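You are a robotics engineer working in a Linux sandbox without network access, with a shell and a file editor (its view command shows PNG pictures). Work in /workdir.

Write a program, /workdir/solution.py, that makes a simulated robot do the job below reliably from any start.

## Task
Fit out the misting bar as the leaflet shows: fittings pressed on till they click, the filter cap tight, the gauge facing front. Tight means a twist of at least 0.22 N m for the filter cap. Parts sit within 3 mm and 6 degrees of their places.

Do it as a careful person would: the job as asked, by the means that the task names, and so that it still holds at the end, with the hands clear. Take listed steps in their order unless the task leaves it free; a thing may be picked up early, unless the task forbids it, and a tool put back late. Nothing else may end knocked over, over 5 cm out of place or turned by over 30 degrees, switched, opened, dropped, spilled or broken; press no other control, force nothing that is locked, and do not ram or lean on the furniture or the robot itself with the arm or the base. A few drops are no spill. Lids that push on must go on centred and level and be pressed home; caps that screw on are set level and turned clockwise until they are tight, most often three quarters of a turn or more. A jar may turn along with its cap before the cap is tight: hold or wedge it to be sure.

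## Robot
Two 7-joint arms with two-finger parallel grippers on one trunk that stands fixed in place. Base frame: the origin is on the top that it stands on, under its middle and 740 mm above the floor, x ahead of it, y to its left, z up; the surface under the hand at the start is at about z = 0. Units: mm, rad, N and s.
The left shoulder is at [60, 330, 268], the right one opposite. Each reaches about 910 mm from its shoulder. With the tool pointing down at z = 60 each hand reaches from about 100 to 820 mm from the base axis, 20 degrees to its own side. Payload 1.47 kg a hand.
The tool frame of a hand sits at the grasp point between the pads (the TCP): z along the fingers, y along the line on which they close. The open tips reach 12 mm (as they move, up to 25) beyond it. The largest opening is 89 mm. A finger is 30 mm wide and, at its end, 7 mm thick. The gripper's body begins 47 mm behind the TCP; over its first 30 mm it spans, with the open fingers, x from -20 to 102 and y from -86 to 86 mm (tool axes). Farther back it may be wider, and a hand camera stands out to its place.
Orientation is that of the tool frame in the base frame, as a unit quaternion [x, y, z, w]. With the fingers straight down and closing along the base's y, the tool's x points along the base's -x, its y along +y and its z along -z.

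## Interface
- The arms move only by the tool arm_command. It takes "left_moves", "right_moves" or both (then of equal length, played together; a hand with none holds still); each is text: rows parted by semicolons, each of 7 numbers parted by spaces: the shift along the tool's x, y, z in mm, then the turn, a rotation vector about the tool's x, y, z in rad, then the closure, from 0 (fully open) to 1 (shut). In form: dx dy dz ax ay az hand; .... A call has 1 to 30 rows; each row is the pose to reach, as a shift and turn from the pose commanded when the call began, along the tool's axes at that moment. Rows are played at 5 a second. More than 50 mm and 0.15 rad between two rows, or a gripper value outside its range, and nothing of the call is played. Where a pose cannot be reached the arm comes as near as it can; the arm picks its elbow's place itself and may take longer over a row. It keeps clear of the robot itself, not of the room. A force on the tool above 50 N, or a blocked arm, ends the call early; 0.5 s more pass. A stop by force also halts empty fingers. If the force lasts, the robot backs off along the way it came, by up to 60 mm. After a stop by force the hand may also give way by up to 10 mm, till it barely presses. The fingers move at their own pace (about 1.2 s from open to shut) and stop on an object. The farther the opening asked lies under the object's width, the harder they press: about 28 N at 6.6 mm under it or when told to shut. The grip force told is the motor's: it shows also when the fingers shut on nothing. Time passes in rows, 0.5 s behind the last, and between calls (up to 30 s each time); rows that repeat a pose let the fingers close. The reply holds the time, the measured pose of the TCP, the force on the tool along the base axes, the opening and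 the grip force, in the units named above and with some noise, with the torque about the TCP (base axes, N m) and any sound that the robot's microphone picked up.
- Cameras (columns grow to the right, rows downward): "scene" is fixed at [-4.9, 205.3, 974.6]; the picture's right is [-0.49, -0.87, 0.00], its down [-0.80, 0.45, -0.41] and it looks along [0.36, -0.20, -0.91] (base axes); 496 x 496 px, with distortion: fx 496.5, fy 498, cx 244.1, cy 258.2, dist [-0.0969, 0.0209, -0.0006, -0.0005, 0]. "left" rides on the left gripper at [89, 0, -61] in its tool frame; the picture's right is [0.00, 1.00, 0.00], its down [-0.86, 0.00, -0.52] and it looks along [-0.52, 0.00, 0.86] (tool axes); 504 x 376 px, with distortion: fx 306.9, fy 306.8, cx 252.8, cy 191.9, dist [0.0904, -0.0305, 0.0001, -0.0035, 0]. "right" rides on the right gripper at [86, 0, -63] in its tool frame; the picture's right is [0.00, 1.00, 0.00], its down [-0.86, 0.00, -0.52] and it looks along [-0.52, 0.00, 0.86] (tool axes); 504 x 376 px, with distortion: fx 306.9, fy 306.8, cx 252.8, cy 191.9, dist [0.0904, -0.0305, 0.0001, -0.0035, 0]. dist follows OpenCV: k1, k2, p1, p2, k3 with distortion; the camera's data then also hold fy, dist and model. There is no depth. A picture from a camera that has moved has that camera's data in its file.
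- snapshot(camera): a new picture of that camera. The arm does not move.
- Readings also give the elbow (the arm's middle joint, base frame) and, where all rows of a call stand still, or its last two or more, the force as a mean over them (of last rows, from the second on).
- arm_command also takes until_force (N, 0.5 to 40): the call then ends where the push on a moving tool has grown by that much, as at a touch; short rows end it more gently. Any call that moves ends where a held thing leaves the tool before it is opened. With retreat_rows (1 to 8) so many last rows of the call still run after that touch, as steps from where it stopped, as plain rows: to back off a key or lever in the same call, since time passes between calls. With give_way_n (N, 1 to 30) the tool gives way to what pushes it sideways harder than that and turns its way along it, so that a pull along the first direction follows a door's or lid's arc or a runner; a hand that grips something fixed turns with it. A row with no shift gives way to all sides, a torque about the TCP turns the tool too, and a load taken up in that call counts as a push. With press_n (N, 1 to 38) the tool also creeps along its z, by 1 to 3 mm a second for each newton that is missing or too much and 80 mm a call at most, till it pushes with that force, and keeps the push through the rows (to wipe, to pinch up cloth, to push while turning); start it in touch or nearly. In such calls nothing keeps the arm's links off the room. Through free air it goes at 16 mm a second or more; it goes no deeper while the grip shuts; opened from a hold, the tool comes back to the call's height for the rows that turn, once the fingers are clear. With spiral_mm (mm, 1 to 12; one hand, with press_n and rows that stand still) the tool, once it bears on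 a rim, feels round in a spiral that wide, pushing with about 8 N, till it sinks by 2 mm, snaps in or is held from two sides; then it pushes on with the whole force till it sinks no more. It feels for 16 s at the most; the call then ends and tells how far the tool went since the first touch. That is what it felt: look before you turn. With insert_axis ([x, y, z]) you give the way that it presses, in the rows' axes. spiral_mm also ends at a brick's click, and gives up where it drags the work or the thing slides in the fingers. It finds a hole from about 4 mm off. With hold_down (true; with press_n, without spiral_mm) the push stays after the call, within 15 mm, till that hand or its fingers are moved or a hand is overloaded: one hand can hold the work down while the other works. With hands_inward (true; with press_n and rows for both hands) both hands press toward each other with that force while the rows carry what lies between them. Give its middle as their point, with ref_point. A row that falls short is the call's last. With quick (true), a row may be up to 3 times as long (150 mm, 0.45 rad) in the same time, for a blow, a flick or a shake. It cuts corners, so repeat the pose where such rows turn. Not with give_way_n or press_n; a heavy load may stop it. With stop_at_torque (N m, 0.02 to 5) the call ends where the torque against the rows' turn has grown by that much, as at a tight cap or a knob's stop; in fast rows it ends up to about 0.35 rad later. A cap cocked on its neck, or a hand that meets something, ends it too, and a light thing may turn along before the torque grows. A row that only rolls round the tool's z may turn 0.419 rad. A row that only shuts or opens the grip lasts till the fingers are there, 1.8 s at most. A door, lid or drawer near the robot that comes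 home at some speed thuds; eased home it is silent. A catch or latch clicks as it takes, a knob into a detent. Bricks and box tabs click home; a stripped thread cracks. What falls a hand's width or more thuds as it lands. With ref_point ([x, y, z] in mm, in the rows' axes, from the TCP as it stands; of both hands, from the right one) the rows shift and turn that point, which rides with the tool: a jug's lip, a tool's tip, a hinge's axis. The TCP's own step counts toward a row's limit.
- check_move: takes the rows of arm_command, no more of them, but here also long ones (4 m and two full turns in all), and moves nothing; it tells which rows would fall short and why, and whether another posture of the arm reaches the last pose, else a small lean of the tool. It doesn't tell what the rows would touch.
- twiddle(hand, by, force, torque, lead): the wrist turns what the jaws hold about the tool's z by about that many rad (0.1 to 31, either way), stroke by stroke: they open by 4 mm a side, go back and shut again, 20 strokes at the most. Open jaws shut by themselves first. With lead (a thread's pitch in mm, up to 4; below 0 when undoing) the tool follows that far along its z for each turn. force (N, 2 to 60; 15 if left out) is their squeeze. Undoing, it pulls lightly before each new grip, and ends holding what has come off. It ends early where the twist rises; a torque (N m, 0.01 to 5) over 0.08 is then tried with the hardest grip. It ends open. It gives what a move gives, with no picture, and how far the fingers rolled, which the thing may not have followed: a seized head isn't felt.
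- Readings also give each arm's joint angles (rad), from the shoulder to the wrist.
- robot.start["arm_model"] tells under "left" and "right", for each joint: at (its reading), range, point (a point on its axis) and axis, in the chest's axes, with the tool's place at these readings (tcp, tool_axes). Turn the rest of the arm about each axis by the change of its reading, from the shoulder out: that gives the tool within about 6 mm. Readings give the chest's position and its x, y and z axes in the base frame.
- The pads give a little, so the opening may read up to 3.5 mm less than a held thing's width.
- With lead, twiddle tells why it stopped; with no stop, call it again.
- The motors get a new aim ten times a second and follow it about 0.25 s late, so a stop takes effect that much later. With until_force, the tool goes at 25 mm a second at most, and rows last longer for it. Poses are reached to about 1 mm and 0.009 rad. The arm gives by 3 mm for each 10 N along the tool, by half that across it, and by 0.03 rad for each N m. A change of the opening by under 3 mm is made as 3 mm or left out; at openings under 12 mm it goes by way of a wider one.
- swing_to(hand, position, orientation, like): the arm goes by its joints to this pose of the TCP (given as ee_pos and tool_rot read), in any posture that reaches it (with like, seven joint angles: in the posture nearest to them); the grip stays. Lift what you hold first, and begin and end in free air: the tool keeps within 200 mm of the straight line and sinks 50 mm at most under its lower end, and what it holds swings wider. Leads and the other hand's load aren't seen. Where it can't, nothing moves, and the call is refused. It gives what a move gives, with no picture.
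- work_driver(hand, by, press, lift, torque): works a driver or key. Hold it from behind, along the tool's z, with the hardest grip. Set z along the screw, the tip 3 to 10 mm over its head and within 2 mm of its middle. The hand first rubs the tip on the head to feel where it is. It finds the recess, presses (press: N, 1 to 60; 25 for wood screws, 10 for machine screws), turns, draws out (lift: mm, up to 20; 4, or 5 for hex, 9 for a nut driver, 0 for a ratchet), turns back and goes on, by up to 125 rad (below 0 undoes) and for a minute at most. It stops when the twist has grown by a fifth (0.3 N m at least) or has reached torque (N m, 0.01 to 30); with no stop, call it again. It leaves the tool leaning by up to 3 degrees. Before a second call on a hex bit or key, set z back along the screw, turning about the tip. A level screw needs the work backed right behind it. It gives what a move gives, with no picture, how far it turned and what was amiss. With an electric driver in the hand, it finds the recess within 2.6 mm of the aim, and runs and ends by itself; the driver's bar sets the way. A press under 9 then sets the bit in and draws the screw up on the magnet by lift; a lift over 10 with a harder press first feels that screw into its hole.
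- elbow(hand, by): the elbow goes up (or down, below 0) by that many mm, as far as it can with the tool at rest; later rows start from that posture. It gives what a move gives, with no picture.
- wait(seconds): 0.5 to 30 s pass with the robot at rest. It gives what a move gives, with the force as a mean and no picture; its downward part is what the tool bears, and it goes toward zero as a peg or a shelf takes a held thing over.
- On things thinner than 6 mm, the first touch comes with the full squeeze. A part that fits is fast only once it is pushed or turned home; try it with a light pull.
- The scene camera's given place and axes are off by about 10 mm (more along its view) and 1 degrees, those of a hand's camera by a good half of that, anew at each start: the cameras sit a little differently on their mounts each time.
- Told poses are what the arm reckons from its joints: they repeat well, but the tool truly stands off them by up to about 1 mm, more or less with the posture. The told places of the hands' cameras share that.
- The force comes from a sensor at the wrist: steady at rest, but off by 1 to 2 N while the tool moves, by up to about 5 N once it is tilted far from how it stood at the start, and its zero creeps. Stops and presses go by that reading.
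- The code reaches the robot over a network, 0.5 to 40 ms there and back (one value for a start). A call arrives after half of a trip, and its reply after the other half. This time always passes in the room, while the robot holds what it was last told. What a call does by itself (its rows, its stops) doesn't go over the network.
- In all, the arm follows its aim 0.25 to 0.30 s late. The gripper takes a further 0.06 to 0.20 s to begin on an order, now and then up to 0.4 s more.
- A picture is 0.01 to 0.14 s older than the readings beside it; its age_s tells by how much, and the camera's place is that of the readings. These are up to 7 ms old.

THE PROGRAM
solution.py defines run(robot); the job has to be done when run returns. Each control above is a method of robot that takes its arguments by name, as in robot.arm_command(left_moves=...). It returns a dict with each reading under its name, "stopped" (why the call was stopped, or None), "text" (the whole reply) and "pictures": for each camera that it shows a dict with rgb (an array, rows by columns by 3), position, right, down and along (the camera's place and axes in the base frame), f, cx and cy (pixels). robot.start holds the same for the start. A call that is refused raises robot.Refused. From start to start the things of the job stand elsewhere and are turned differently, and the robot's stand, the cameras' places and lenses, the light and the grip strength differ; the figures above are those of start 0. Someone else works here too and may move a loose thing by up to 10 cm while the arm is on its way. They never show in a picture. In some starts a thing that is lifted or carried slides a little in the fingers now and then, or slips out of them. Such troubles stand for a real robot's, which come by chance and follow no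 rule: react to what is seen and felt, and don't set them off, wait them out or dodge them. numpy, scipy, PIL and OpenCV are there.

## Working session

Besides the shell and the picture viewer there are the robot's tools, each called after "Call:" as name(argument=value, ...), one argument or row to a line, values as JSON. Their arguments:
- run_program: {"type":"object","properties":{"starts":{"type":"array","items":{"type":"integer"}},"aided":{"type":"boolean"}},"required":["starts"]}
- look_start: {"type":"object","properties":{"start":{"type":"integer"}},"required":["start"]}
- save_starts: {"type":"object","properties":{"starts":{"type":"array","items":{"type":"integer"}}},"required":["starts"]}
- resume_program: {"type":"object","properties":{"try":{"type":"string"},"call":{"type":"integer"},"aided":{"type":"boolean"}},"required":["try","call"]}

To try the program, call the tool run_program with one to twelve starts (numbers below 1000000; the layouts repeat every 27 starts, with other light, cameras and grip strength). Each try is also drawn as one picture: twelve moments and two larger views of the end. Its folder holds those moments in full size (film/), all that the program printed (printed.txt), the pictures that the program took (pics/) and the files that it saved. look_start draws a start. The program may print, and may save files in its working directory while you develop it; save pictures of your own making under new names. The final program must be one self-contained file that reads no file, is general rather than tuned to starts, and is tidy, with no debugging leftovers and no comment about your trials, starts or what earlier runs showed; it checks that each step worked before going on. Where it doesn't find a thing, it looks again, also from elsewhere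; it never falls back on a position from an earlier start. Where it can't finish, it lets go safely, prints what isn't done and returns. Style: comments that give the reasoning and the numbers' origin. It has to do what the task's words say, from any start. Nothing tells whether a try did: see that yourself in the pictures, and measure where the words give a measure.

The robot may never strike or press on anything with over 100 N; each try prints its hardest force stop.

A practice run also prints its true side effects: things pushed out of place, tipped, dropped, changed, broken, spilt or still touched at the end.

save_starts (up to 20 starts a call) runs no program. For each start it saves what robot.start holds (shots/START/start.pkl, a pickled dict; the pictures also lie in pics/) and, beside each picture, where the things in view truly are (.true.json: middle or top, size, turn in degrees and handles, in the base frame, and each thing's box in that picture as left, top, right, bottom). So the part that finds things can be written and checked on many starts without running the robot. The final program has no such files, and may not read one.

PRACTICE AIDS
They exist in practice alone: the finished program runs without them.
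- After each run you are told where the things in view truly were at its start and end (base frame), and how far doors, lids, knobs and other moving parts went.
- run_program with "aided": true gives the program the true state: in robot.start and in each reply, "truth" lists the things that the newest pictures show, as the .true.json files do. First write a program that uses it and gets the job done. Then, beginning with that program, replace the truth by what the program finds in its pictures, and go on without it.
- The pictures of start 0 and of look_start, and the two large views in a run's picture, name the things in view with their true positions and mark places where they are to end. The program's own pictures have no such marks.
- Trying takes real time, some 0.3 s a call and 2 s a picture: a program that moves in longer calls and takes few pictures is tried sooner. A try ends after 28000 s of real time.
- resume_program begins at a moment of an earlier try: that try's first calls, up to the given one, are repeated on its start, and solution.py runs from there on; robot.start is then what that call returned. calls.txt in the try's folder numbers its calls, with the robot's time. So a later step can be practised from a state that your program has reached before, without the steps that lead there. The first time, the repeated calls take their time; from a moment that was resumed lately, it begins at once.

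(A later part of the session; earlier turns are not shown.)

```bash
cd /workdir; cat src/f_bench.py src/g_plan.py
```

```text
# --------------------------------------------------------------------------------------
# Knowing the table: the first survey, and keeping up with things that get moved.
# --------------------------------------------------------------------------------------

# Heights that the hands stay over while things are unaccounted for: the leaflet, the
# stand with its tallest riser and nozzle, and a riser in its rack.
OVER_LEAFLET, OVER_STAND, OVER_PARTS = 270.0, 195.0, 145.0
SLID = np.array([4, 4, 1e-3, 1e-6, 1e-6, 0.15])  # how far a thing at rest may be from where it was seen
# The least merit of a real find. Steel scores low, and white has many look-alikes.
ENOUGH_MERIT = {"gauge": 0.3, "screen": 0.3, "stopper": 0.5, "leaflet": 0.25}


def believable(thing, score):
    return score > ENOUGH_MERIT.get(thing.name, 0.38)


class Bench:
    """The two hands and all that is known of the table. One hand works at a time."""

    def __init__(self, robot):
        self.robot, self.link = robot, Link(robot)
        self.hands = [Hand(side, self.link) for side in ("left", "right")]
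        self.hand = self.hands[1]  # the one at work
        self.stand, self.boards, self.leaflet, self.parts = make_things()
        self.clutter, self.floor = [], OVER_LEAFLET

    def things(self, *but):
        everything = (self.stand, self.leaflet, *self.boards, *self.clutter, *self.parts)
        return [thing for thing in everything if thing.pose is not None and thing not in but]

    def other(self, hand):
        return self.hands[hand is self.hands[0]]

    def space(self, hand, *but, parked=True):
        """What a hand has to keep clear of, with the other arm at rest or else where it is."""
        other = self.other(hand)
        joints = other.rest_posture() if parked else other.joints
        return Space(self.things(*but), np.vstack([ROBOT_BALLS, other.chain.arm_balls(joints)]), self.floor)

    def park(self, hand):
        if np.abs(hand.rest_posture() - hand.joints).max() > 0.2:
            if not hand.travel(hand.rest_posture(), self.space(hand, parked=False)):
                raise Setback(f"the {hand.side} arm finds no way to its rest")

    def go(self, hand, joints):
        """Makes a hand the one at work and takes it to a posture; returns whether it got there."""
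        self.park(self.other(hand))
        self.hand = hand
        return hand.travel(joints, self.space(hand))

    def snap(self):
        return View(self.robot.snapshot(camera=self.hand.side)["pictures"][self.hand.side], self.hand)

    def look(self, hand, target, distance, count=1, dislike=lambda sights: 0):
        """Up to `count` pictures of a point from different sides, from farther off if need be."""
        views, target = [], np.asarray(target, float)

        def rating(sights):
            alike = [np.maximum(0.7 - angle(sights, target - view.eye), 0) for view in views]
            return dislike(sights) + 5 * np.max(alike, 0, initial=0)

        for _ in range(count):
            postures = (joints for farther in (1, 1.2, 1.45) for joints in hand.viewpoints(target, distance * farther, self.space(hand), rating))
            if any(self.go(hand, joints) for joints in postures):
                views.append(self.snap())
        return views

    def look_with_either(self, target, distance, count=1, **options):
        """The same by the hand at work, unless the other is much nearer or it cannot."""
        far = [length(hand.chain.shoulder - target) - 200 * (hand is self.hand) for hand in self.hands]
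        for k in np.argsort(far):
            views = self.look(self.hands[k], target, distance, count, **options)
            if views:
                return views
        return []

    def spot(self, views, thing, place=None, radius=190):
        """Searches the pictures for a thing, near a place or all over; returns whether it is found."""
        area = () if place is None else (np.maximum(place[:2] - radius, (80, -800)), place[:2] + radius)
        thing.pose = None
        self.restack()
        frame, score = search(views, thing, self.things(), *area) if views else (None, 0)
        if believable(thing, score):
            thing.pose = frame
            self.restack()
        return thing.pose is not None

    def restack(self):
        """What is mounted goes with the stand."""
        for part in self.parts:
            if part.mounted is not None:
                part.pose = None if self.stand.pose is None else self.stand.pose @ part.mounted

    def find(self, thing, near=None):
        """Looks for a thing round a place, then over the whole table, and then from close by."""
        thing.pose, floor = None, self.floor
        self.restack()
        self.floor = max(floor, OVER_STAND if thing.flat else OVER_PARTS)
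        try:
            for place in ([] if near is None else [near]) + [np.array([300., y, 0]) for y in (150, -150, 420, -420)]:
                if self.spot(self.look_with_either(place * [1, 1, 0], 380, 3), thing, place, 230):
                    self.floor, place = floor, thing.middle
                    if self.spot(self.look_with_either(place, 320 if thing.flat else 230, 3), thing, place, 190 if thing.flat else 60):
                        return
                    self.floor = max(floor, OVER_STAND if thing.flat else OVER_PARTS)
        finally:
            self.floor = floor
        raise Lost(f"the {thing.name} is nowhere to be seen")

    def still_there(self, views, thing, spread=SLID):
        """Fits a thing anew where it was last seen. False if the pictures show that place without it."""
        others = self.things(thing)
        frame = fit(views, thing.shape, thing.pose, spread, others)
        share, shown = agreement(views, thing.shape, frame, others)
        if share > 0.24:  # an empty place matches about 0.1 of an outline by chance
            thing.pose = frame
            self.restack()
        return share > 0.24 or shown < 0.5

    def check_surroundings(self, place):
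        """One picture from where the hand is, to see that the things near a place are still there."""
        views = [self.snap()]
        loose = [part for part in self.parts if part.pose is not None and part.mounted is None]
        near = [thing for thing in [self.stand, *loose] if length(thing.middle - place) < (260 if thing.flat else 130)]
        moved = [thing for thing in near if not self.still_there(views, thing, SLID * [1, 1, 1, 1, 1, 0.15 if thing.flat else 1])]
        if moved:
            raise Moved(moved)
        return views

    def sight_stand(self, views):
        """The poses that single pictures give the stand, best first. Till the cameras are
        calibrated, pictures from different sides disagree too much to be used together."""
        found = sorted(((view, *search([view], self.stand, [])) for view in views), key=lambda f: -f[2])
        return [(view, frame) for view, frame, score in found if believable(self.stand, score)]

    def locate_stand(self, views):
        for y in (0, 250, -250, None):
            for _, self.stand.pose in self.sight_stand(views):
                return
            views = [] if y is None else self.look_with_either((300, y, 0), 460, 2)
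        raise Lost("the stand is nowhere to be seen")

    def adjust_camera(self, hand):
        """Calibrates a hand's camera on the stand; returns the pictures."""
        for _ in range(3):
            sightings = self.sight_stand(self.look(hand, self.stand.middle, 290, 5))
            views = [view for view, _ in sightings]
            if len(views) >= 3:
                reconcile(hand, sightings, self.stand)
                calibrate(hand, views, [self.stand])
                if all(agreement([view], self.stand.shape, self.stand.pose)[0] > 0.3 for view in views):
                    return views
            hand.correction = pose()
            self.locate_stand(views[-1:])
        raise Lost(f"the {hand.side} camera's pictures of the stand don't agree")

    def survey(self):
        """Finds the large things from high up, then each camera's true place, then the parts.
        Returns the parts that were not found."""
        for hand in self.hands:
            hand.rise(350 - hand.pose[2, 3])
        views = [view for hand in self.hands[::-1] for y in (480, 250, 0) for view in self.look(hand, (360, y * hand.outward, 0), 480)]
        self.locate_stand(views)
        if not self.spot(views, self.leaflet, np.array([560, self.stand.pose[1, 3]]), 300):
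            self.find(self.leaflet, self.stand.middle + 280 * X)
        for hand, board in zip(self.hands, self.boards):
            if not self.spot(views, board, self.stand.middle + 330 * hand.outward * Y, 200):
                self.find(board)
        self.clutter, self.floor = [find_clutter(views, self.things())], OVER_PARTS
        for hand, board in zip(self.hands, self.boards):
            own = self.adjust_camera(hand) + self.look(hand, board.middle, 380, 4)
            choose_rack(own[-4:], board)
            calibrate(hand, own, [self.stand, board])
            hand.calibrated = True
            views += own
        self.leaflet.pose = fit(views, self.leaflet.shape, self.leaflet.pose, FLAT * 2, (), (20, 12, 8, 5, 3))
        self.clutter = []
        self.clutter = [find_clutter(views, self.things())]
        missing = [part for part in self.parts if not self.spot(views, part)]
        self.floor = 0.0
        return missing


# --------------------------------------------------------------------------------------
# Planning holds. The hand always comes straight down and leaves straight up, but it may
# lean: a part that lies is taken by a corner of the pads with the hand leaning one way,
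# and stands upright once the hand leans the other way.
# --------------------------------------------------------------------------------------

Hold = namedtuple("Hold", "tool width narrow wide cost")  # the tool's pose in the part's frame; three openings
Way = namedtuple("Way", "cost hand hold frame joints opening")  # a hold on a part that is in the pose `frame`
HOVER = 70.0  # the straight way down that is planned for


def pad_contact(shape, tips):
    """For fingertips in each pose: the width that the pads meet, its middle along the closing
    line, the whole part's half width about that, the size of the contact and its place."""
    points = carry(inverse(tips), shape.points)
    x, y, z = np.moveaxis(points, -1, 0)
    # The hand may be over 1 mm off: what could be met sets the width, what surely is sets the size.
    between = (np.abs(x) < PAD_HALF + 1.5) & (z < 1.5)
    on_pad = (np.abs(x) < PAD_HALF - 1) & (z < -1) & (z > 1 - PAD_LENGTH)
    starts = np.flatnonzero(np.diff(shape.owner, prepend=-1))
    sides, sizes = [], []
    for out in (y, -y):
        sides.append(np.max(out, 1, where=between, initial=-99))
        crest = out > np.maximum.reduceat(out, starts, 1)[:, shape.owner] - 0.25
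        touched = on_pad & crest & (out > sides[-1][:, None] - 0.7)  # the pads give by about that
        extent = [np.max(v, 1, where=touched, initial=-99) - np.min(v, 1, where=touched, initial=99) for v in (x, z)]
        sizes.append(np.hypot(*np.maximum(extent, 0)))
    middle = (sides[0] - sides[1]) / 2
    place = touched @ shape.points / np.maximum(touched.sum(1), 1)[:, None]
    return sides[0] + sides[1], middle, np.abs(y - middle[:, None]).max(1), np.minimum(*sizes), place


def holds_on(part):
    """The sound holds on a part. The pads' leading corner reaches past its axis by some
    overlap at some station, or else the pads close on its two ends."""
    tall, overlaps = part.shape.corners[:, 2].max(), [4, 5.5, 7, 9, 11.5, 15]
    spacing = 1 + tall // 60
    roll, lean, overlap, station = grid(part.rolls, np.array([0, 15, 30, 37, 45, 60, 75, 90]) * DEG, overlaps, np.arange(3, tall + 25, spacing))
    corners = pose(np.outer(overlap, X) + np.outer(station, UP)) @ turn(Y, -lean)
    tips = turn(UP, roll) @ corners @ pose(-PAD_HALF * X) @ FINGERS_DOWN
    kinds = np.column_stack([roll, lean, overlap, station // (5 * spacing)])
    roll, overlap, aside = grid(part.rolls, overlaps, [0, -5, 5, -9, 9])
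    tips = np.concatenate([tips, turn(UP, roll) @ pose(np.outer(overlap, X) + np.outer(aside, Y), np.column_stack([Y, UP, X]))])
    kinds = np.vstack([kinds, np.column_stack([roll, roll - 9, overlap, aside])])
    width, middle, half, size, place = pad_contact(part.shape, tips)
    tools = tips @ pose(np.outer(middle, Y) - np.outer(tip_reach(width), UP))
    narrow, wide = 2 * half + 6, np.minimum(2 * half + 13, WIDEST)
    # A long contact keeps the part from swivelling; a short lever keeps its foot on aim.
    cost = 10 / np.maximum(size, 1) + 4 / kinds[:, 2] + length(place - part.shape.middle) / 80 + place[:, 2] / 150
    alone = Space([], np.insert(part.shape.points[::5], 3, 0, axis=1), -np.inf)
    good = np.flatnonzero((size > 3.9) & (narrow < WIDEST))
    good = good[np.argsort(cost[good])]
    good = good[np.unique(np.column_stack([kinds, width.round()])[good], axis=0, return_index=True)[1]]  # the best of each kind
    good = good[alone.beside_hand(tools[good], narrow[good]) > 2.9]
    return [Hold(tools[k] @ turn(UP, flip), width[k], narrow[k], wide[k], cost[k]) for k in good for flip in (0, np.pi)]


def pressing_holds(height):
    """Shut fingertips on a point of the axis: flat on it or, leaning, by the middle of an edge."""
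    tips = [pose()] + [turn(axis, side * lean * DEG) @ pose(side * edge) for lean in (10, 20, 30) for side in (1, -1)
                       for axis, edge in ((X, 6.5 * Y), (Y, -PAD_HALF * X))]
    return [Hold(pose(height * UP) @ tip @ FINGERS_DOWN @ pose(-tip_reach(0) * UP), 0, 0, 0, 4 * angle(tip[:3, 2], UP)) for tip in tips]


def lean_cost(tools):
    """A leaning hand is less exact, and sees little with its camera on the under side."""
    lean = angle(tools[..., :3, 2], -UP)
    return np.where(lean < 95 * DEG, 0.5 * (lean / (45 * DEG)) ** 2 + 0.3 * np.maximum(-tools[..., 2, 0], 0), np.inf)


def clear_ways(space, holds, frames, costs):
    """Tries each hold on a part in each pose. Returns the pairs that leave room: their holds'
    and poses' numbers, the tool's poses, the openings to come with and the costs."""
    which, where = grid(range(len(holds)), range(len(frames)))
    tools, width, narrow, wide, _ = (np.array(column)[which] for column in zip(*holds))
    tools = frames[where] @ tools
    cost = np.broadcast_to(costs, len(frames))[where] + lean_cost(tools)
    live = np.flatnonzero(np.isfinite(cost))
    for gap in (width, narrow):
        live = live[space.under_hand(tools[live], gap[live]) > 0.9]
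    for gap, height in ((narrow, 0), (width, 0), (narrow, 10), (narrow, 30), (narrow, HOVER)):
        room = space.beside_hand(raised(tools[live], height), gap[live], 10)
        cost[live] += 0.6 * (1 - room / 10) ** 2
        live = live[room > 1]
    tools, narrow, wide = tools[live], narrow[live], wide[live]
    roomy = (space.under_hand(tools, wide) > 0.9) & (space.beside_hand(tools, wide, 10) > 3)
    return which[live], where[live], tools, np.where(roomy, wide, narrow), cost[live] + 0.3 * ~roomy


def best_ways(hand, space, holds, frames, costs=0.0):
    """For each hold the best way to have it on a part in one of these poses, or None."""
    ways = [None] * len(holds)
    which, where, tools, opening, cost = clear_ways(space, holds, frames, costs)
    joints, strain = hand.chain.postures(tools, space, HOVER)
    cost = cost + 0.6 * strain + hand.distrust(tools)
    for k in np.argsort(-cost):
        if np.isfinite(cost[k]):
            ways[which[k]] = Way(cost[k], hand, holds[which[k]], frames[where[k]], joints[k], opening[k])
    return ways


def cheapest(ways):
    return min(filter(None, ways), key=lambda way: way.cost, default=None)


def best_move(bench, part, frame, goals, costs=0.0):
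    """The best way to take a part that is in a pose, such that the same hold brings it to one
    of the goals."""
    starts = frame @ part.twins
    tools = np.array([hold.tool for hold in part.holds])
    spaces = {hand: bench.space(hand, part) for hand in bench.hands}
    # What a hold costs at the least lets the search stop early; fingertips under the table rule it out.
    placed = starts[:, None] @ tools
    tips = carry(placed, [(-PAD_HALF, 0, 25), (PAD_HALF, 0, 25)])
    least = np.where((tips[..., 2] - Space(bench.things()).ground(tips)).min(-1) > 0, lean_cost(placed), np.inf).min(0)
    least += [hold.cost for hold in part.holds] + lean_cost(goals[:, None] @ tools).min(0)
    order = [k for k in np.argsort(least) if np.isfinite(least[k])]
    best = None
    for first in range(0, len(order), 16):
        if best and best.cost < least[order[first]] + 1:
            break
        for hand in bench.hands:
            takes = list(filter(None, best_ways(hand, spaces[hand], [part.holds[k] for k in order[first:first + 16]], starts)))
            puts = best_ways(hand, spaces[hand], [take.hold for take in takes], goals, costs) if takes else []
            extra = 0.15 * (hand is not bench.hand)  # changing hands takes time
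            best = cheapest([best] + [take._replace(cost=take.cost + put.cost + take.hold.cost + extra) for take, put in zip(takes, puts) if put])
    return best


def resting_poses(bench, part):
    """Poses in which a part may be put down: on the three best level places, which are roomy,
    near the part and the stand, and well away from the robot's columns."""
    space = Space(bench.things(part))
    places = np.column_stack(grid(np.arange(200, 460, 15), np.arange(-500, 501, 15), [0.]))
    places[:, 2] = space.ground(places)
    room, elbow_room = space.from_balls(np.insert(places, 3, 0, axis=1)[:, None]), Space([], floor=-np.inf).round_points(places)
    rating = np.minimum(room, 80) + 0.4 * np.minimum(elbow_room, 210) - 0.04 * (length(places - part.middle) + length(places - bench.stand.middle))
    rating[room < part.shape.middle[2] + 20] = -np.inf
    lying = turn(Y, 90 * DEG) @ turn(UP, 90 * DEG) @ pose(-part.shape.middle)
    for _ in range(3):
        if np.isfinite(rating.max()):
            place = places[rating.argmax()]
            rating[length(places - place) < 100] = -np.inf
            for frame in [pose()] * part.squat + list(turn(UP, circle(8)[[2, 6, 1, 7, 0, 3, 5, 4]]) @ lying):
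                yield pose(place - UP * carry(frame, part.shape.corners)[:, 2].min()) @ frame


def free_turns(hand, space, tools, joints, gap, pivot, by):
    """For a hand in each pose and posture, how much of a turn about the vertical through a
    pivot its surroundings and its joints allow. Near the last joint's limit the robot would
    contort its elbow, so 0.35 rad are kept spare there."""
    free, live, joints = np.zeros(len(tools)), np.arange(len(tools)), joints.copy()
    for turned in np.linspace(0, by, 2 + int(abs(by) / (6 * DEG))):
        poses = about(pivot, np.r_[0, 0, 0, UP * turned]) @ tools[live]
        joints[live], good = hand.chain.solve(poses, joints[live])
        good &= np.isfinite(hand.chain.strain(joints[live])) & (np.abs(joints[live, 6]) < hand.chain.high[6] - 0.35)
        good &= (space.round_hand(poses, gap[live]) > 2) & (space.round_balls(hand.chain.link_balls(joints[live])) > 3)
        live = live[good]
        free[live] = abs(turned)
        if not len(live):
            break
    return free
```

```bash
cd /workdir; cat src/h_job.py
```

```text
# --------------------------------------------------------------------------------------
# The job.
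# --------------------------------------------------------------------------------------

# Where a part goes, in the stand's frame: its foot when home, how far above that the foot
# first meets the mouth, how far above it the part is let go, and the yaws that will do.
Seat = namedtuple("Seat", "foot mouth loose yaws")
ANY_YAW = circle(24)
SPIGOT_HOME, NOZZLE_DEPTH = 37.2, 9.2


def socket(x, y):
    return Seat((x, y, SPIGOT_HOME), RING_TOP - SPIGOT_HOME, 2.0, ANY_YAW)


SEATS = {  # in the leaflet's order
    **{f"{colour} riser": socket(RINGS[colour], ROW) for colour in RISERS},
    **{f"{colour} nozzle": Seat((RINGS[colour], ROW, SPIGOT_HOME + tall - NOZZLE_DEPTH), NOZZLE_DEPTH, 2.5, ANY_YAW) for colour, tall in RISERS.items()},
    "stopper": socket(RINGS["white"], ROW),
    "screen": Seat((HOUSING, -ROW, 35), 39, 18, ANY_YAW),
    "cap": Seat((HOUSING, -ROW, 63), 22, 7, ANY_YAW),  # it passes over the screen and bears 10 mm above home
    "coupling": Seat((INLET, -ROW, 44), 18, 9, ANY_YAW),
    "tap": Seat((TAP_STEM, -ROW, 47), 10.5, 2.0, circle(6)),
    "gauge": socket(GAUGE_SOCKET, -ROW),
}
NEEDS = {**{f"{colour} nozzle": f"{colour} riser" for colour in RISERS}, "cap": "screen"}
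HARDEST_PUSH = 46.0  # push fits take up to 45 N, and the arm stops itself at 50
PITCH, STROKE = 3.0, -150 * DEG  # the cap's thread; clockwise from above
TIGHT = 0.36  # N m: well over the 0.22 asked for, and under the 0.6 at which the pads slip


class Fitter(Bench):
    """Takes the parts to the stand and makes them fast."""

    def home(self, part, rise=0.0):
        return self.stand.pose @ pose(np.add(SEATS[part.name].foot, rise * UP))

    def seat_goals(self, part):
        """The poses in which a part may be let go on the stand, and their costs. Where the
        fingers can't follow a spigot all the way in, it drops the rest by itself."""
        seat = SEATS[part.name]
        rise, yaw = grid([0, 4, 7.5] if part.spigot else [0], seat.yaws)
        return raised(self.home(part, seat.loose) @ turn(UP, yaw), rise), 0.25 * rise

    def arrive(self, way):
        """Goes to a perch straight above a way's pose, high enough to pass over the stand."""
        hand, hand.aim = way.hand, way.frame @ way.hold.tool
        joints = hand.chain.perch(way.joints, OVER_STAND - HOVER - min(way.frame[2, 3], (way.frame @ way.hold.tool)[2, 3] - 25))
        if not (self.go(hand, joints) or self.go(hand, way.joints)):
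            raise Setback(f"no free way for the {hand.side} hand")

    def leave(self):
        self.hand.rise(OVER_STAND + 25 - min(self.hand.pose[2, 3], self.hand.foot_height + 25))

    # ---- Taking and carrying

    def take(self, part, way):
        hand, hold = way.hand, way.hold
        part.pose = way.frame
        hand.grip(way.opening)
        self.arrive(way)
        for height in (45, 30):
            self.check_surroundings(part.middle)
            tool = part.pose @ hold.tool
            if self.space(hand, part).round_hand(tool[None], way.opening)[0] < 0:
                raise Setback(f"no room to take the {part.name} after all")
            hand.lower(raised(tool, height))
        if hand.feel(tool, 4):
            if hand.pose[2, 3] > tool[2, 3] + 2.5:
                raise Setback(f"the fingers met something on their way to the {part.name}")
            hand.glide(raised(hand.pose, 0.7))
        hand.grip(0)
        # The pads give by up to 3.5 mm, and a nozzle's hexagon may lie flats or corners out.
        if not -5 < hand.gap - hold.width < 4.5:
            raise Setback(f"the fingers did not close on the {part.name} as planned")
        # The pads centre and square the part; only its place along them is as it lay.
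        slack = step_of(inverse(hand.pose) @ tool) * [1, 0, 1, 0, 1, 0]
        hand.part, hand.hold, hand.grasp, hand.origin = part, hold, twist(slack) @ inverse(hold.tool), part.pose
        part.pose, part.mounted = None, None
        hand.glide(raised(hand.pose, 25), 8)
        self.leave()

    def check_grasp(self, view):
        """Finds the part between the pads anew; returns how far it has slid."""
        hand, part = self.hand, self.hand.part
        if hand.gap < 3:
            raise Setback(f"the {part.name} slipped out")
        frame, seen = locate_in_hand(view, part, hand.pose @ hand.grasp)
        if not seen:
            raise Setback(f"the {part.name} is not to be seen between the pads")
        slid = apart(part, frame, hand.pose @ hand.grasp)
        hand.grasp = inverse(hand.pose) @ frame
        return slid

    def bring_over(self, goals, level):
        """Takes what is held over the best of the goals that `goals()` gives, and down till its
        origin is at a level, looking twice on the way. Returns the tool's pose at that goal."""
        hand, part = self.hand, self.hand.part
        for _ in range(3):
            way, = best_ways(hand, self.space(hand), [hand.hold._replace(tool=inverse(hand.grasp))], *goals())
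            if way is None:
                break
            chosen = np.abs(goals()[0] - way.frame).sum((1, 2)).argmin()
            self.arrive(way)
            try:
                for above in (20, 0):
                    self.check_grasp(self.check_surroundings(way.frame[:3, 3])[0])
                    tool = goals()[0][chosen] @ inverse(hand.grasp)
                    if self.space(hand).round_hand(tool[None], hand.gap)[0] < -0.5 or angle(tool[:3, 2], hand.pose[:3, 2]) > 10 * DEG:
                        raise Moved([])
                    hand.lower(raised(tool, level + above - way.frame[2, 3]))
                return tool, way.opening
            except Moved as trouble:
                self.leave()
                self.catch_up(trouble.things, hand)
        raise Setback(f"the {part.name} can't be brought to its place as it is held")

    def let_go(self, opening):
        hand = self.hand
        hand.grip(opening)
        part, hand.part = hand.part, None
        if part is not None and part.mounted is None:
            part.pose = hand.pose @ hand.grasp
        hand.glide(raised(hand.pose, 20), 8)
        self.leave()

    def lay_down(self, frames):
        """Puts what is held down in one of these poses, by touch."""
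        hand, part = self.hand, self.hand.part
        tool, opening = self.bring_over(lambda: (frames, 0.0), frames[0, 2, 3] + 5 + part.spigot)
        free = hand.force
        hand.feel(raised(tool, -3), 3, 2)
        hand.relax(free)
        self.let_go(opening)
        self.find(part, part.middle)

    def insert(self, part):
        """Lowers what is held into its seat as far as it goes without force, and lets go."""
        hand, seat = self.hand, SEATS[part.name]
        mouth = seat.foot[2] + seat.mouth

        def depth():
            return mouth - (hand.pose @ hand.grasp)[2, 3]

        for _ in range(3):
            tool, opening = self.bring_over(lambda: self.seat_goals(part), mouth + 5)
            free = hand.force
            # Stopped in the chamfer or on the rim, it feels round for the hole.
            if hand.feel(tool, 5, 2) and depth() < 4.5:
                hand.play(np.zeros((1, 6)), press_n=10, spiral_mm=4, insert_axis=(-hand.pose[2, :3]).tolist())
            hand.relax(free)
            if depth() > 4:
                part.mounted = pose((*seat.foot[:2], mouth - depth()), (inverse(self.stand.pose) @ tool @ hand.grasp)[:3, :3])
                self.restack()
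                return self.let_go(opening)
            self.leave()
        raise Setback(f"the {part.name} does not find its seat")

    def rearrange(self, part):
        """A way to move a part to where it can be taken well, or else a neighbour out of its way."""
        near = [p for p in self.parts if p.pose is not None and p.mounted is None and length(p.middle - part.middle) < 110]
        for moved in sorted(near, key=lambda p: length(p.middle - part.middle)):
            plans = []
            for rest in resting_poses(self, moved):
                way = best_move(self, moved, moved.pose, rest @ moved.twins)
                then = way and (way if moved is not part else best_move(self, part, rest, *self.seat_goals(part)))
                plans += [(way.cost + then.cost, way, rest @ moved.twins)] if then else []
                if len(plans) == 4:
                    break
            if plans:
                return moved, *min(plans, key=lambda plan: plan[0])[1:]
        raise Setback(f"the {part.name} can't be got hold of")

    def mount(self, part):
        """Brings a part to its seat, by way of the table if it lies badly."""
        for _ in range(4):
            way = best_move(self, part, part.pose, *self.seat_goals(part))
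            if way:
                self.take(part, way)
                return self.insert(part)
            moved, way, frames = self.rearrange(part)
            self.take(moved, way)
            self.lay_down(frames)
        raise Setback(f"the {part.name} still lies badly")

    # ---- Making fast

    def come_over(self, part, way):
        """Goes over a mounted part and sights the stand from there; returns the tool's goal."""
        self.arrive(way)
        before = self.stand.pose
        self.check_surroundings(part.middle)
        return self.stand.pose @ inverse(before) @ way.frame @ way.hold.tool

    def touch_top(self, part):
        """Sets shut fingertips on a mounted part; returns their pose on it when it is home."""
        way = self.best_way_on(part, pressing_holds(part.shape.corners[:, 2].max()), self.home(part) @ turn(UP, ANY_YAW))
        hand = way.hand
        hand.grip(0)
        tool = self.come_over(part, way)
        hand.lower(raised(tool, part.mounted[2, 3] - SEATS[part.name].foot[2] + 8))
        self.free = hand.force
        if not hand.feel(raised(tool, -4), 3, 2):
            raise Setback(f"the {part.name} is not in its seat")
        return tool

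    def best_way_on(self, part, holds, frames):
        ways = [cheapest(best_ways(hand, self.space(hand, part), holds, frames, 0.4 * (hand is not self.hand))) for hand in self.hands]
        if not any(ways):
            raise Setback(f"no hand gets at the {part.name} on the stand")
        return cheapest(ways)

    def press(self, part):
        """Pushes a part home with the fingertips, in steps of about 5 N, till it clicks. The
        arm drifts sideways as it pushes, so each step also steers back onto the axis."""
        tool, hand = self.touch_top(part), self.hand
        clicks, limit = (part.name != "screen"), (HARDEST_PUSH if part.name != "screen" else 8)  # the screen only slides in
        start = hand.pose[:3, 3]
        for _ in range(25):
            push, height = hand.force - self.free, hand.pose[2, 3] - tool[2, 3]
            if self.clicked() or push[2] > limit - 1 or height < (-2 if clicks else 1.2):
                break
            steer = (start - hand.pose[:3, 3] + 0.35 * push) * [1, 1, 0]
            if hand.shift(steer - UP * min(3.5, (limit - push[2]) * 0.6 + 0.3)):
                break
        done = self.clicked() or abs(hand.pose[2, 3] - tool[2, 3]) < (0.8 if clicks else 1.8)
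        hand.relax(self.free)
        hand.shift(10 * UP)
        self.leave()
        if not done:
            raise Setback(f"the {part.name} did not click")

    def clicked(self):
        return any("snap" in sound or "click" in sound for sound in self.link.sounds)

    def grip_to_turn(self, part, holds, frames, by):
        """Takes hold of a mounted part in the way that allows most of a turn; returns that way
        and how far it allows."""
        options = []
        for hand in self.hands:
            space = self.space(hand, part)
            which, where, tools, opening, cost = clear_ways(space, holds, frames, 0.0)
            joints, strain = hand.chain.postures(tools, space, HOVER)
            cost += 0.3 * strain + 0.3 * (hand is not self.hand) + hand.distrust(tools)
            narrow = np.array([hold.narrow for hold in holds])[which]
            free = free_turns(hand, space, tools, joints, narrow, part.middle, by)
            options += [(Way(cost[k] + 3 * (abs(by) - free[k]), hand, holds[which[k]], frames[where[k]], joints[k], narrow[k]), free[k])
                        for k in np.flatnonzero(np.isfinite(cost) & (free > min(abs(by) - 0.01, 20 * DEG)))]
        if not options:
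            raise Setback(f"no hand gets at the {part.name} to turn it")
        way, free = min(options, key=lambda option: option[0].cost)
        way.hand.grip(way.opening)
        tool = self.come_over(part, way)
        way.hand.lower(raised(tool, 25))
        way.hand.lower(tool, 4)
        way.hand.grip(0)
        if abs(way.hand.gap - way.hold.width) > 4:
            raise Setback(f"the fingers did not close on the {part.name}")
        return way, np.sign(by) * free

    def screw_on(self, cap):
        """Turns the cap down stroke by stroke till the twist rises, then degree by degree."""
        hold = Hold(pose(UP * (7 + tip_reach(48.4))) @ FINGERS_DOWN, 48.4, 57, 57, 0)
        _, stroke = self.grip_to_turn(cap, [hold], cap.pose @ cap.twins, STROKE)
        hand = self.hand
        start, lowest = hand.pose, (self.home(cap, -1) @ hold.tool)[2, 3]
        slack, twist_now, turned = hand.torque, 0.0, 0.0
        hand.shift(-2.5 * UP)  # a light push lets the thread take
        while twist_now < TIGHT and turned < 5.5 * 2 * np.pi:
            sink = min(-stroke / (2 * np.pi) * PITCH, max(hand.pose[2, 3] - lowest, 0))
            if hand.roll(-stroke, sink, stop_at_torque=0.25):
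                # A stop springs back a little, so the twist is read at rest.
                for _ in range(14):
                    hand.play([[0, 0, 0, 0, 0, 1 * DEG]] * 3)
                    twist_now = max(twist_now, hand.torque - slack)
                    if twist_now > TIGHT:
                        break
            turned += angle(start[:3, 0], hand.pose[:3, 0])
            if twist_now > 0.27:  # tight enough, even if a weak grip slips before TIGHT
                break
            hand.grip(hold.narrow)
            hand.roll(-angle(start[:3, 0], hand.pose[:3, 0]), pace=0.4)
            hand.glide(pose((*start[:2, 3], hand.pose[2, 3]), start[:3, :3]))
            slack = hand.torque
            hand.grip(0)
        self.let_go(hold.narrow)
        tool = self.touch_top(cap)
        above = self.hand.pose[2, 3] - tool[2, 3]
        self.leave()
        cap.mounted = pose(np.add(SEATS["cap"].foot, above * UP))
        if twist_now < 0.27 or above > 2.5:
            raise Setback(f"the cap is not tight: {twist_now:.2f} N m, {above:.1f} mm above home")

    def read_dial(self, gauge):
        """Fits the gauge's yaw in its socket, with the side that shows the needle as its face."""
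        across = gauge.pose[:3, 1]
        views = self.look_with_either(carry(gauge.pose, DIAL[:3, 3]), 190, 2, dislike=lambda sights: 8 * np.maximum(0.6 - np.abs(sights @ across), 0))
        others = self.things(gauge)
        frames = [fit(views, gauge.shape, gauge.pose @ turn(UP, by * DEG), np.array([1, 1, 2, 0.01, 0.01, 0.3]), others) for by in (0, -25, 25)]
        frame = max(frames, key=lambda frame: agreement(views, gauge.shape, frame, others)[0])
        votes = []
        for view in views:
            sign = 1 if (view.eye - frame[:3, 3]) @ frame[:3, 1] < 0 else -1
            face = frame @ turn(UP, np.pi * (sign < 0)) @ DIAL @ pose(10 * UP)
            if unit(view.eye - face[:3, 3]) @ face[:3, 2] > 0.33:
                # The needle is at least 19 % darker than the dial; the plain back varies by 2 %.
                votes.append(sign * (needle_contrast(view, face) - 0.07))
        if not votes or agreement(views, gauge.shape, frame, others)[0] < 0.24:
            raise Setback("the gauge's dial can't be made out")
        yaw = heading(inverse(self.stand.pose)[:3, :3] @ frame[:3, 0] * np.sign(sum(votes)))
        gauge.mounted = pose(gauge.mounted[:3, 3]) @ turn(UP, yaw)
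        self.restack()
        return yaw

    def face_front(self, gauge):
        """Turns the gauge, still loose in its socket. Flat pads on its faces or its rim square
        it exactly, so after a grip the hand's yaw is the gauge's."""
        holds = [Hold(pose(DIAL[:3, 3]) @ turn(UP, roll) @ turn(Y, lean * DEG) @ pose(UP * (tip + tip_reach(width))) @ FINGERS_DOWN, width, width + 12, width + 12, 0)
                 for roll, width, tip in ((0, 20, 5), (np.pi / 2, 42, -7)) for lean in (0, -20, 20, -35, 35)]
        for attempt in range(5):
            yaw = self.read_dial(gauge)
            if abs(yaw) < 4 * DEG and attempt:
                return
            way, free = self.grip_to_turn(gauge, holds, gauge.pose @ gauge.twins, -yaw)
            hand = way.hand
            held = inverse(self.stand.pose) @ hand.pose @ inverse(way.hold.tool)
            yaw += (heading(held[:3, 0]) - yaw + np.pi / 2) % np.pi - np.pi / 2
            by = np.clip(-yaw, -abs(free) - 2 * DEG, abs(free) + 2 * DEG)
            hand.swivel(by, gauge.middle, stop_at_torque=0.2)
            gauge.mounted = pose(gauge.mounted[:3, 3]) @ turn(UP, yaw + by)
            self.restack()
            self.let_go(way.opening)
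        raise Setback("the gauge does not turn to the front")

    # ---- Setbacks

    def catch_up(self, things, hand=None):
        for thing in things:
            self.find(thing, thing.middle if thing.pose is not None else None)
        if hand:
            self.park(self.other(hand))
            self.hand = hand

    def recover(self, part, trouble):
        """Gets the hand empty and clear, and finds out where the part now is."""
        hand = self.hand
        hand.mishaps += [] if isinstance(trouble, Moved) else [hand.aim]
        last = None if part.pose is None else part.middle
        if hand.part is not None and hand.gap > 3:
            self.leave()
            self.lay_down(hand.origin @ hand.part.twins)
            return
        if hand.part is not None:
            last, hand.part = hand.pose[:3, 3], None
        if hand.opening == 0 and hand.gap > 3:
            hand.grip(hand.gap + 8)
        hand.shift(10 * UP)
        self.leave()
        self.catch_up([thing for thing in getattr(trouble, "things", []) if thing is not part])
        if not self.seated(part):
            self.find(part, last)

    def seated(self, part):
        """Looks whether a part is in its seat, loose or home."""
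        seat = SEATS[part.name]
        part.pose, part.mounted = None, None
        views = self.look_with_either(self.home(part, 20)[:3, 3], 260, 2)
        if not self.still_there(views, self.stand, SLID * [1, 1, 1, 1, 1, 0.15]):
            self.catch_up([self.stand])
        others = self.things()
        yaws = circle(12)[:6] if part.name == "gauge" else seat.yaws[:1]
        frames = [fit(views, part.shape, self.home(part, rise) @ turn(UP, yaw), np.array([1, 1, 4, 0.02, 0.02, 0.3]), others) for rise in (1, 9) for yaw in yaws]
        frame = max(frames, key=lambda frame: agreement(views, part.shape, frame, others)[0])
        local = inverse(self.stand.pose) @ frame
        if agreement(views, part.shape, frame, others)[0] > 0.35 and local[2, 3] < seat.foot[2] + seat.mouth - 3:
            part.mounted = pose((*seat.foot[:2], local[2, 3])) @ turn(UP, heading(local[:3, 0]))
            self.restack()
        return part.mounted is not None

    def fit_out(self, part):
        """Mounts a part and makes it fast, taking up the work again after each setback."""
        self.link.sounds.clear()
        for hand in self.hands:
            hand.mishaps.clear()
        for _ in range(6):
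            try:
                if part.pose is None:
                    self.find(part)
                if part.mounted is None:
                    self.mount(part)
                if part.name == "gauge":
                    self.face_front(part)
                if part.name == "cap":
                    self.screw_on(part)
                else:
                    self.press(part)
                part.mounted[2, 3] = SEATS[part.name].foot[2]
                self.restack()
                return True
            except Lost as trouble:
                print(f"{part.name}: {trouble}")
                break
            except (Setback, self.robot.Refused) as trouble:
                print(f"{part.name}: {trouble}")
                try:
                    self.recover(part, trouble)
                except (Setback, self.robot.Refused) as trouble:
                    print(f"{part.name}: {trouble}")
        return False

    def work(self):
        """Does the job; returns the names of the parts that are not made fast."""
        for part in self.parts:
            part.holds = holds_on(part)
        self.catch_up(self.survey())
        parts, undone = {part.name: part for part in self.parts}, []
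        for name in SEATS:
            if NEEDS.get(name) in undone or not self.fit_out(parts[name]):
                undone.append(name)
        for hand in self.hands:
            self.park(hand)
        return undone


def run(robot):
    undone = Fitter(robot).work()
    print("Not done: " + ", ".join(undone) if undone else "The misting bar is fitted out.")
```

```bash
cd /workdir; cat tools/hook.py tools/replay.py tools/build.sh tools/ed.py; cut -c1-175 runs/021_start0/trace.txt | grep -v "swing\|snapshot" | wc -l; ls runs/021_start0; cat runs/021_start0/printed.txt | head -60
```

```text
# ======== development tracing (not part of the final program)
import pickle as _pickle, time as _time, traceback as _tb
_LOG, _DEPTH, _OUT, _T = [], [0], open("trace.txt", "w"), [0.0]
_NAMES = {'cap': 'filter cap', 'tap': 'tap grip', 'coupling': 'hose coupling', 'gauge': 'pressure gauge', 'screen': 'filter screen', 'stopper': 'end stopper', 'stand': 'misting bar stand', 'leaflet': 'leaflet'}
for _c in ('red', 'green', 'yellow'):
    _NAMES[_c + ' riser'] = _c + ' riser pipe'; _NAMES[_c + ' nozzle'] = _c + ' mist nozzle'
_TRUTH, _BENCH = {}, []
def _v(a, n=1): return "[" + " ".join(f"{x:.{n}f}" for x in np.ravel(a)) + "]"
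def _say(s):
    _OUT.write(f"{len(_LOG):4d} t{_T[0]:6.1f} c{_time.process_time():5.0f} " + "  " * _DEPTH[0] + s + "\n"); _OUT.flush()
def _short(a):
    if isinstance(a, Thing): return a.name
    if isinstance(a, Hand): return a.side
    if isinstance(a, Way):
        t = a.frame @ a.hold.tool
        return f"<{a.hand.side[0]} c{a.cost:.1f} phi{angle(a.hold.tool[:3,2],-UP)/DEG:.0f} lean{angle(t[:3,2],-UP)/DEG:.0f}{'u' if t[2,0]>0 else 'd'} w{a.hold.width:.0f} o{a.opening:.0f} h{a.hold.cost:.1f} q{_v(a.joints)}>"
    if isinstance(a, (bool, np.bool_, str)) or a is None: return str(a)
    if isinstance(a, (int, float)): return f"{a:.2f}"
    if isinstance(a, np.ndarray) and a.shape == (4, 4): return "@" + _v(a[:3, 3])
    if isinstance(a, np.ndarray) and a.size <= 7: return _v(a)
    if isinstance(a, (list, tuple)) and len(a) < 13: return "(" + ",".join(map(_short, a)) + ")"
    return "."
def _err(thing, frame):
    t = _TRUTH.get(_NAMES.get(thing.name))
    if frame is None or t is None: return ""
    if thing.name == 'stand': return f" err{_v(frame[:2,3]-t['centre'][:2])} yaw{(heading(frame[:3,0])/DEG-t['yaw']+180)%360-180:.1f}"
    if thing.flat: return ""
    return f" err{_v(carry(frame,thing.shape.middle)-t['centre'])} tilt {angle(frame[:3,2],UP)/DEG:.1f}/{t.get('tilt')}"
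class Spy:
    def __init__(s, robot): s._r, s.start, s.Refused = robot, robot.start, robot.Refused
    def __getattr__(s, name):
        f = getattr(s._r, name)
        def call(**k):
            try: r = f(**k)
            except s.Refused as e:
                _LOG.append((name, k, str(e))); _say(f"!! {name} refused: {e}"); raise
            _LOG.append((name, k, {**r, 'pictures': {c: {n: v for n, v in p.items() if n != 'rgb'} for c, p in (r.get('pictures') or {}).items()}}))
            _T[0] = r.get('t', _T[0])
            if name == 'snapshot':
                tr = r.get('truth') or []
                for t in (tr.get('things', []) if isinstance(tr, dict) else tr): _TRUTH[t['name']] = t
                _say(f". snapshot #{sum(l[0]=='snapshot' for l in _LOG)} {k['camera']}")
            elif name != 'check_move':
                h = k.get('hand') or ('left' if 'left_moves' in k else 'right')
                rows = k.get(h + '_moves', '').split(';')
                opt = {n: v for n, v in k.items() if n not in ('left_moves', 'right_moves', 'hand', 'position', 'orientation', 'like', 'insert_axis')}
                _say(f". {name[:5]} {h[0]} n{len(rows)} {opt or ''} p{_v(r[h+'_ee_pos'])} f{_v(r[h+'_contact_force'])} tz{r[h+'_wrist_torque'][2]:.2f} g{r[h+'_finger_gap']:.1f}"
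                     + (f" q{_v(r[h+'_joint angles'])}" if name == 'swing_to' else "") + (f" STOP {r['stopped']}" if r.get('stopped') else "") + (f" HEARD {r['heard']}" if r.get('heard') else ""))
            return r
        return call
def _trace(cls, names):
    for name in names.split():
        if not hasattr(cls, name): continue
        def wrap(f, name=name):
            def g(self, *a, **k):
                _say(f"{name}({', '.join(map(_short, a))})"); _DEPTH[0] += 1
                try: r = f(self, *a, **k)
                except Exception as e:
                    _DEPTH[0] -= 1; _say(f"{name} XX {type(e).__name__}: {e}"); raise
                _DEPTH[0] -= 1
                extra = ""
                if name in ('spot', 'still_there'): extra = _err(a[1], a[1].pose) + (" at" + _v(a[1].middle, 0) if a[1].pose is not None else "")
                if name == 'check_grasp': extra = _err(self.hand.part, self.hand.pose @ self.hand.grasp)
                if r is not None or extra: _say(f"{name} -> {_short(r)}{extra}")
                return r
            return g
        setattr(cls, name, wrap(getattr(cls, name)))
_trace(Fitter, "survey adjust_camera spot find still_there take check_grasp bring_over let_go lay_down insert rearrange mount touch_top press grip_to_turn come_over screw_on read_dial face_front recover seated fit_out inspect take_hold turn_held")
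_print = print
def print(*a):
    _say("PRINT " + " ".join(map(str, a))); _print(*a)
_run = run
def run(robot):
    try: _run(Spy(robot))
    except BaseException:
        _say(_tb.format_exc()); raise
    finally:
        _pickle.dump(({**robot.start, 'pictures': {c: {n: v for n, v in p.items() if n != 'rgb'} for c, p in robot.start['pictures'].items()}}, _LOG), open("log.pkl", "wb"))
"""exec this; replay(run, upto) re-runs the present sources on a recorded try and returns the Fitter at that call."""
exec(open('/workdir/tools/dev.py').read())
import re as _re
class Stop(BaseException): pass
def load_run(run):
    run=glob.glob(f'/workdir/runs/{run}*')[0] if not run.startswith('/') else run
    start,log=pickle.load(open(run+'/log.pkl','rb'))
    fs=iter(sorted((f for f in glob.glob(run+'/pics/*.png') if not os.path.basename(f).startswith('000_')),key=lambda f:int(os.path.basename(f).split('_')[0])))
    for c,p in start['pictures'].items(): p['rgb']=cv2.imread(f'{run}/pics/000_{c}.png')[:,:,::-1]
    for name,k,r in log:
        if name=='snapshot': r['file']=next(fs)
    return start,log
def with_rgb(r):
    if 'file' in r:
        r={**r,'pictures':{c:{**p,'rgb':cv2.imread(r['file'])[:,:,::-1]} for c,p in r['pictures'].items()}}
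    return r
class ReplayRobot:
    class Refused(Exception): pass
    def __init__(s,run,upto=None): s.start,s.log=load_run(run); s.n=0; s.upto=len(s.log) if upto is None else upto
    def __getattr__(s,name):
        def call(**k):
            if s.n>=s.upto: raise Stop('end')
            nm,kk,r=s.log[s.n]
            if nm!=name: raise Stop(f'diverged at {s.n}: {name} vs {nm}')
            s.n+=1
            if isinstance(r,str): raise s.Refused(r)
            return with_rgb(r)
        return call
def replay(run,upto=None):
    rb=ReplayRobot(run,upto); b=Fitter(rb)
    try: b.work()
    except (Stop,Setback) as e: print('replay:',repr(e),rb.n); b.tb=e.__traceback__
    return b
def local_of(b,fn):
    tb=b.tb; out=None
    while tb:
        if tb.tb_frame.f_code.co_name==fn: out=tb.tb_frame.f_locals
        tb=tb.tb_next
    return out
def all_views(run,hands=None):
    start,log=load_run(run); H=hands or {s:FakeHand(s) for s in('left','right')}; last=start; V=[]
    for i,(name,k,r) in enumerate(log):
        if name=='snapshot':
            v=View(with_rgb(r)['pictures'][k['camera']],H[k['camera']].at(last)); v.call=i+1; v.truth={t['name']:t for t in r.get('truth',[])}; V.append(v)
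        elif name!='check_move' and not isinstance(r,str): last=r
    return V,H
#!/bin/bash
cd /workdir
if [ "$1" = final ]; then cat src/[a-z]_*.py > solution.py; else shift; cat src/[a-z]_*.py "$@" tools/hook.py > solution.py; fi
python3 -m py_compile solution.py && wc -l solution.py
def sub(p,*pairs):
    p='/workdir/src/'+p if '/' not in p else p
    s=open(p).read()
    for a,b in pairs:
        if isinstance(a,tuple):
            i=s.index(a[0]); j=s.index(a[1],i) if a[1] else len(s); s=s[:i]+b+s[j:]
        else:
            assert a in s,(p,a); s=s.replace(a,b)
    open(p,'w').write(s)
1028
calls.txt
film
film.png
log.pkl
pics
printed.txt
solution.py
trace.txt
green riser: the green riser is not to be seen between the pads
yellow riser: the yellow riser is not in its seat
yellow riser: the yellow riser is nowhere to be seen
yellow riser: the yellow riser is nowhere to be seen
red nozzle: the red nozzle can't be brought to its place as it is held
red nozzle: the red nozzle can't be brought to its place as it is held
red nozzle: the red nozzle is nowhere to be seen
stopper: no free way for the right hand
stopper: the stopper is not to be seen between the pads
stopper: the right arm finds no way to its rest
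stopper: the stopper is not to be seen between the pads
stopper: the right arm finds no way to its rest
stopper: the stopper is not to be seen between the pads
stopper: the right arm finds no way to its rest
stopper: the stopper is not to be seen between the pads
stopper: the right arm finds no way to its rest
stopper: the stopper is not to be seen between the pads
stopper: the right arm finds no way to its rest
stopper: the stopper is not to be seen between the pads
screen: the right arm finds no way to its rest
screen: the stopper is not to be seen between the pads
screen: the right arm finds no way to its rest
screen: the stopper is not to be seen between the pads
screen: the right arm finds no way to its rest
screen: the stopper is not to be seen between the pads
screen: the right arm finds no way to its rest
screen: the stopper is not to be seen between the pads
screen: the right arm finds no way to its rest
screen: the stopper is not to be seen between the pads
screen: the right arm finds no way to its rest
screen: the stopper is not to be seen between the pads
gauge: the gauge is not to be seen between the pads
gauge: the gauge is not to be seen between the pads
gauge: the gauge is not to be seen between the pads
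gauge: the gauge is not to be seen between the pads
Not done: yellow riser, yellow nozzle, red nozzle, stopper, screen, cap
```

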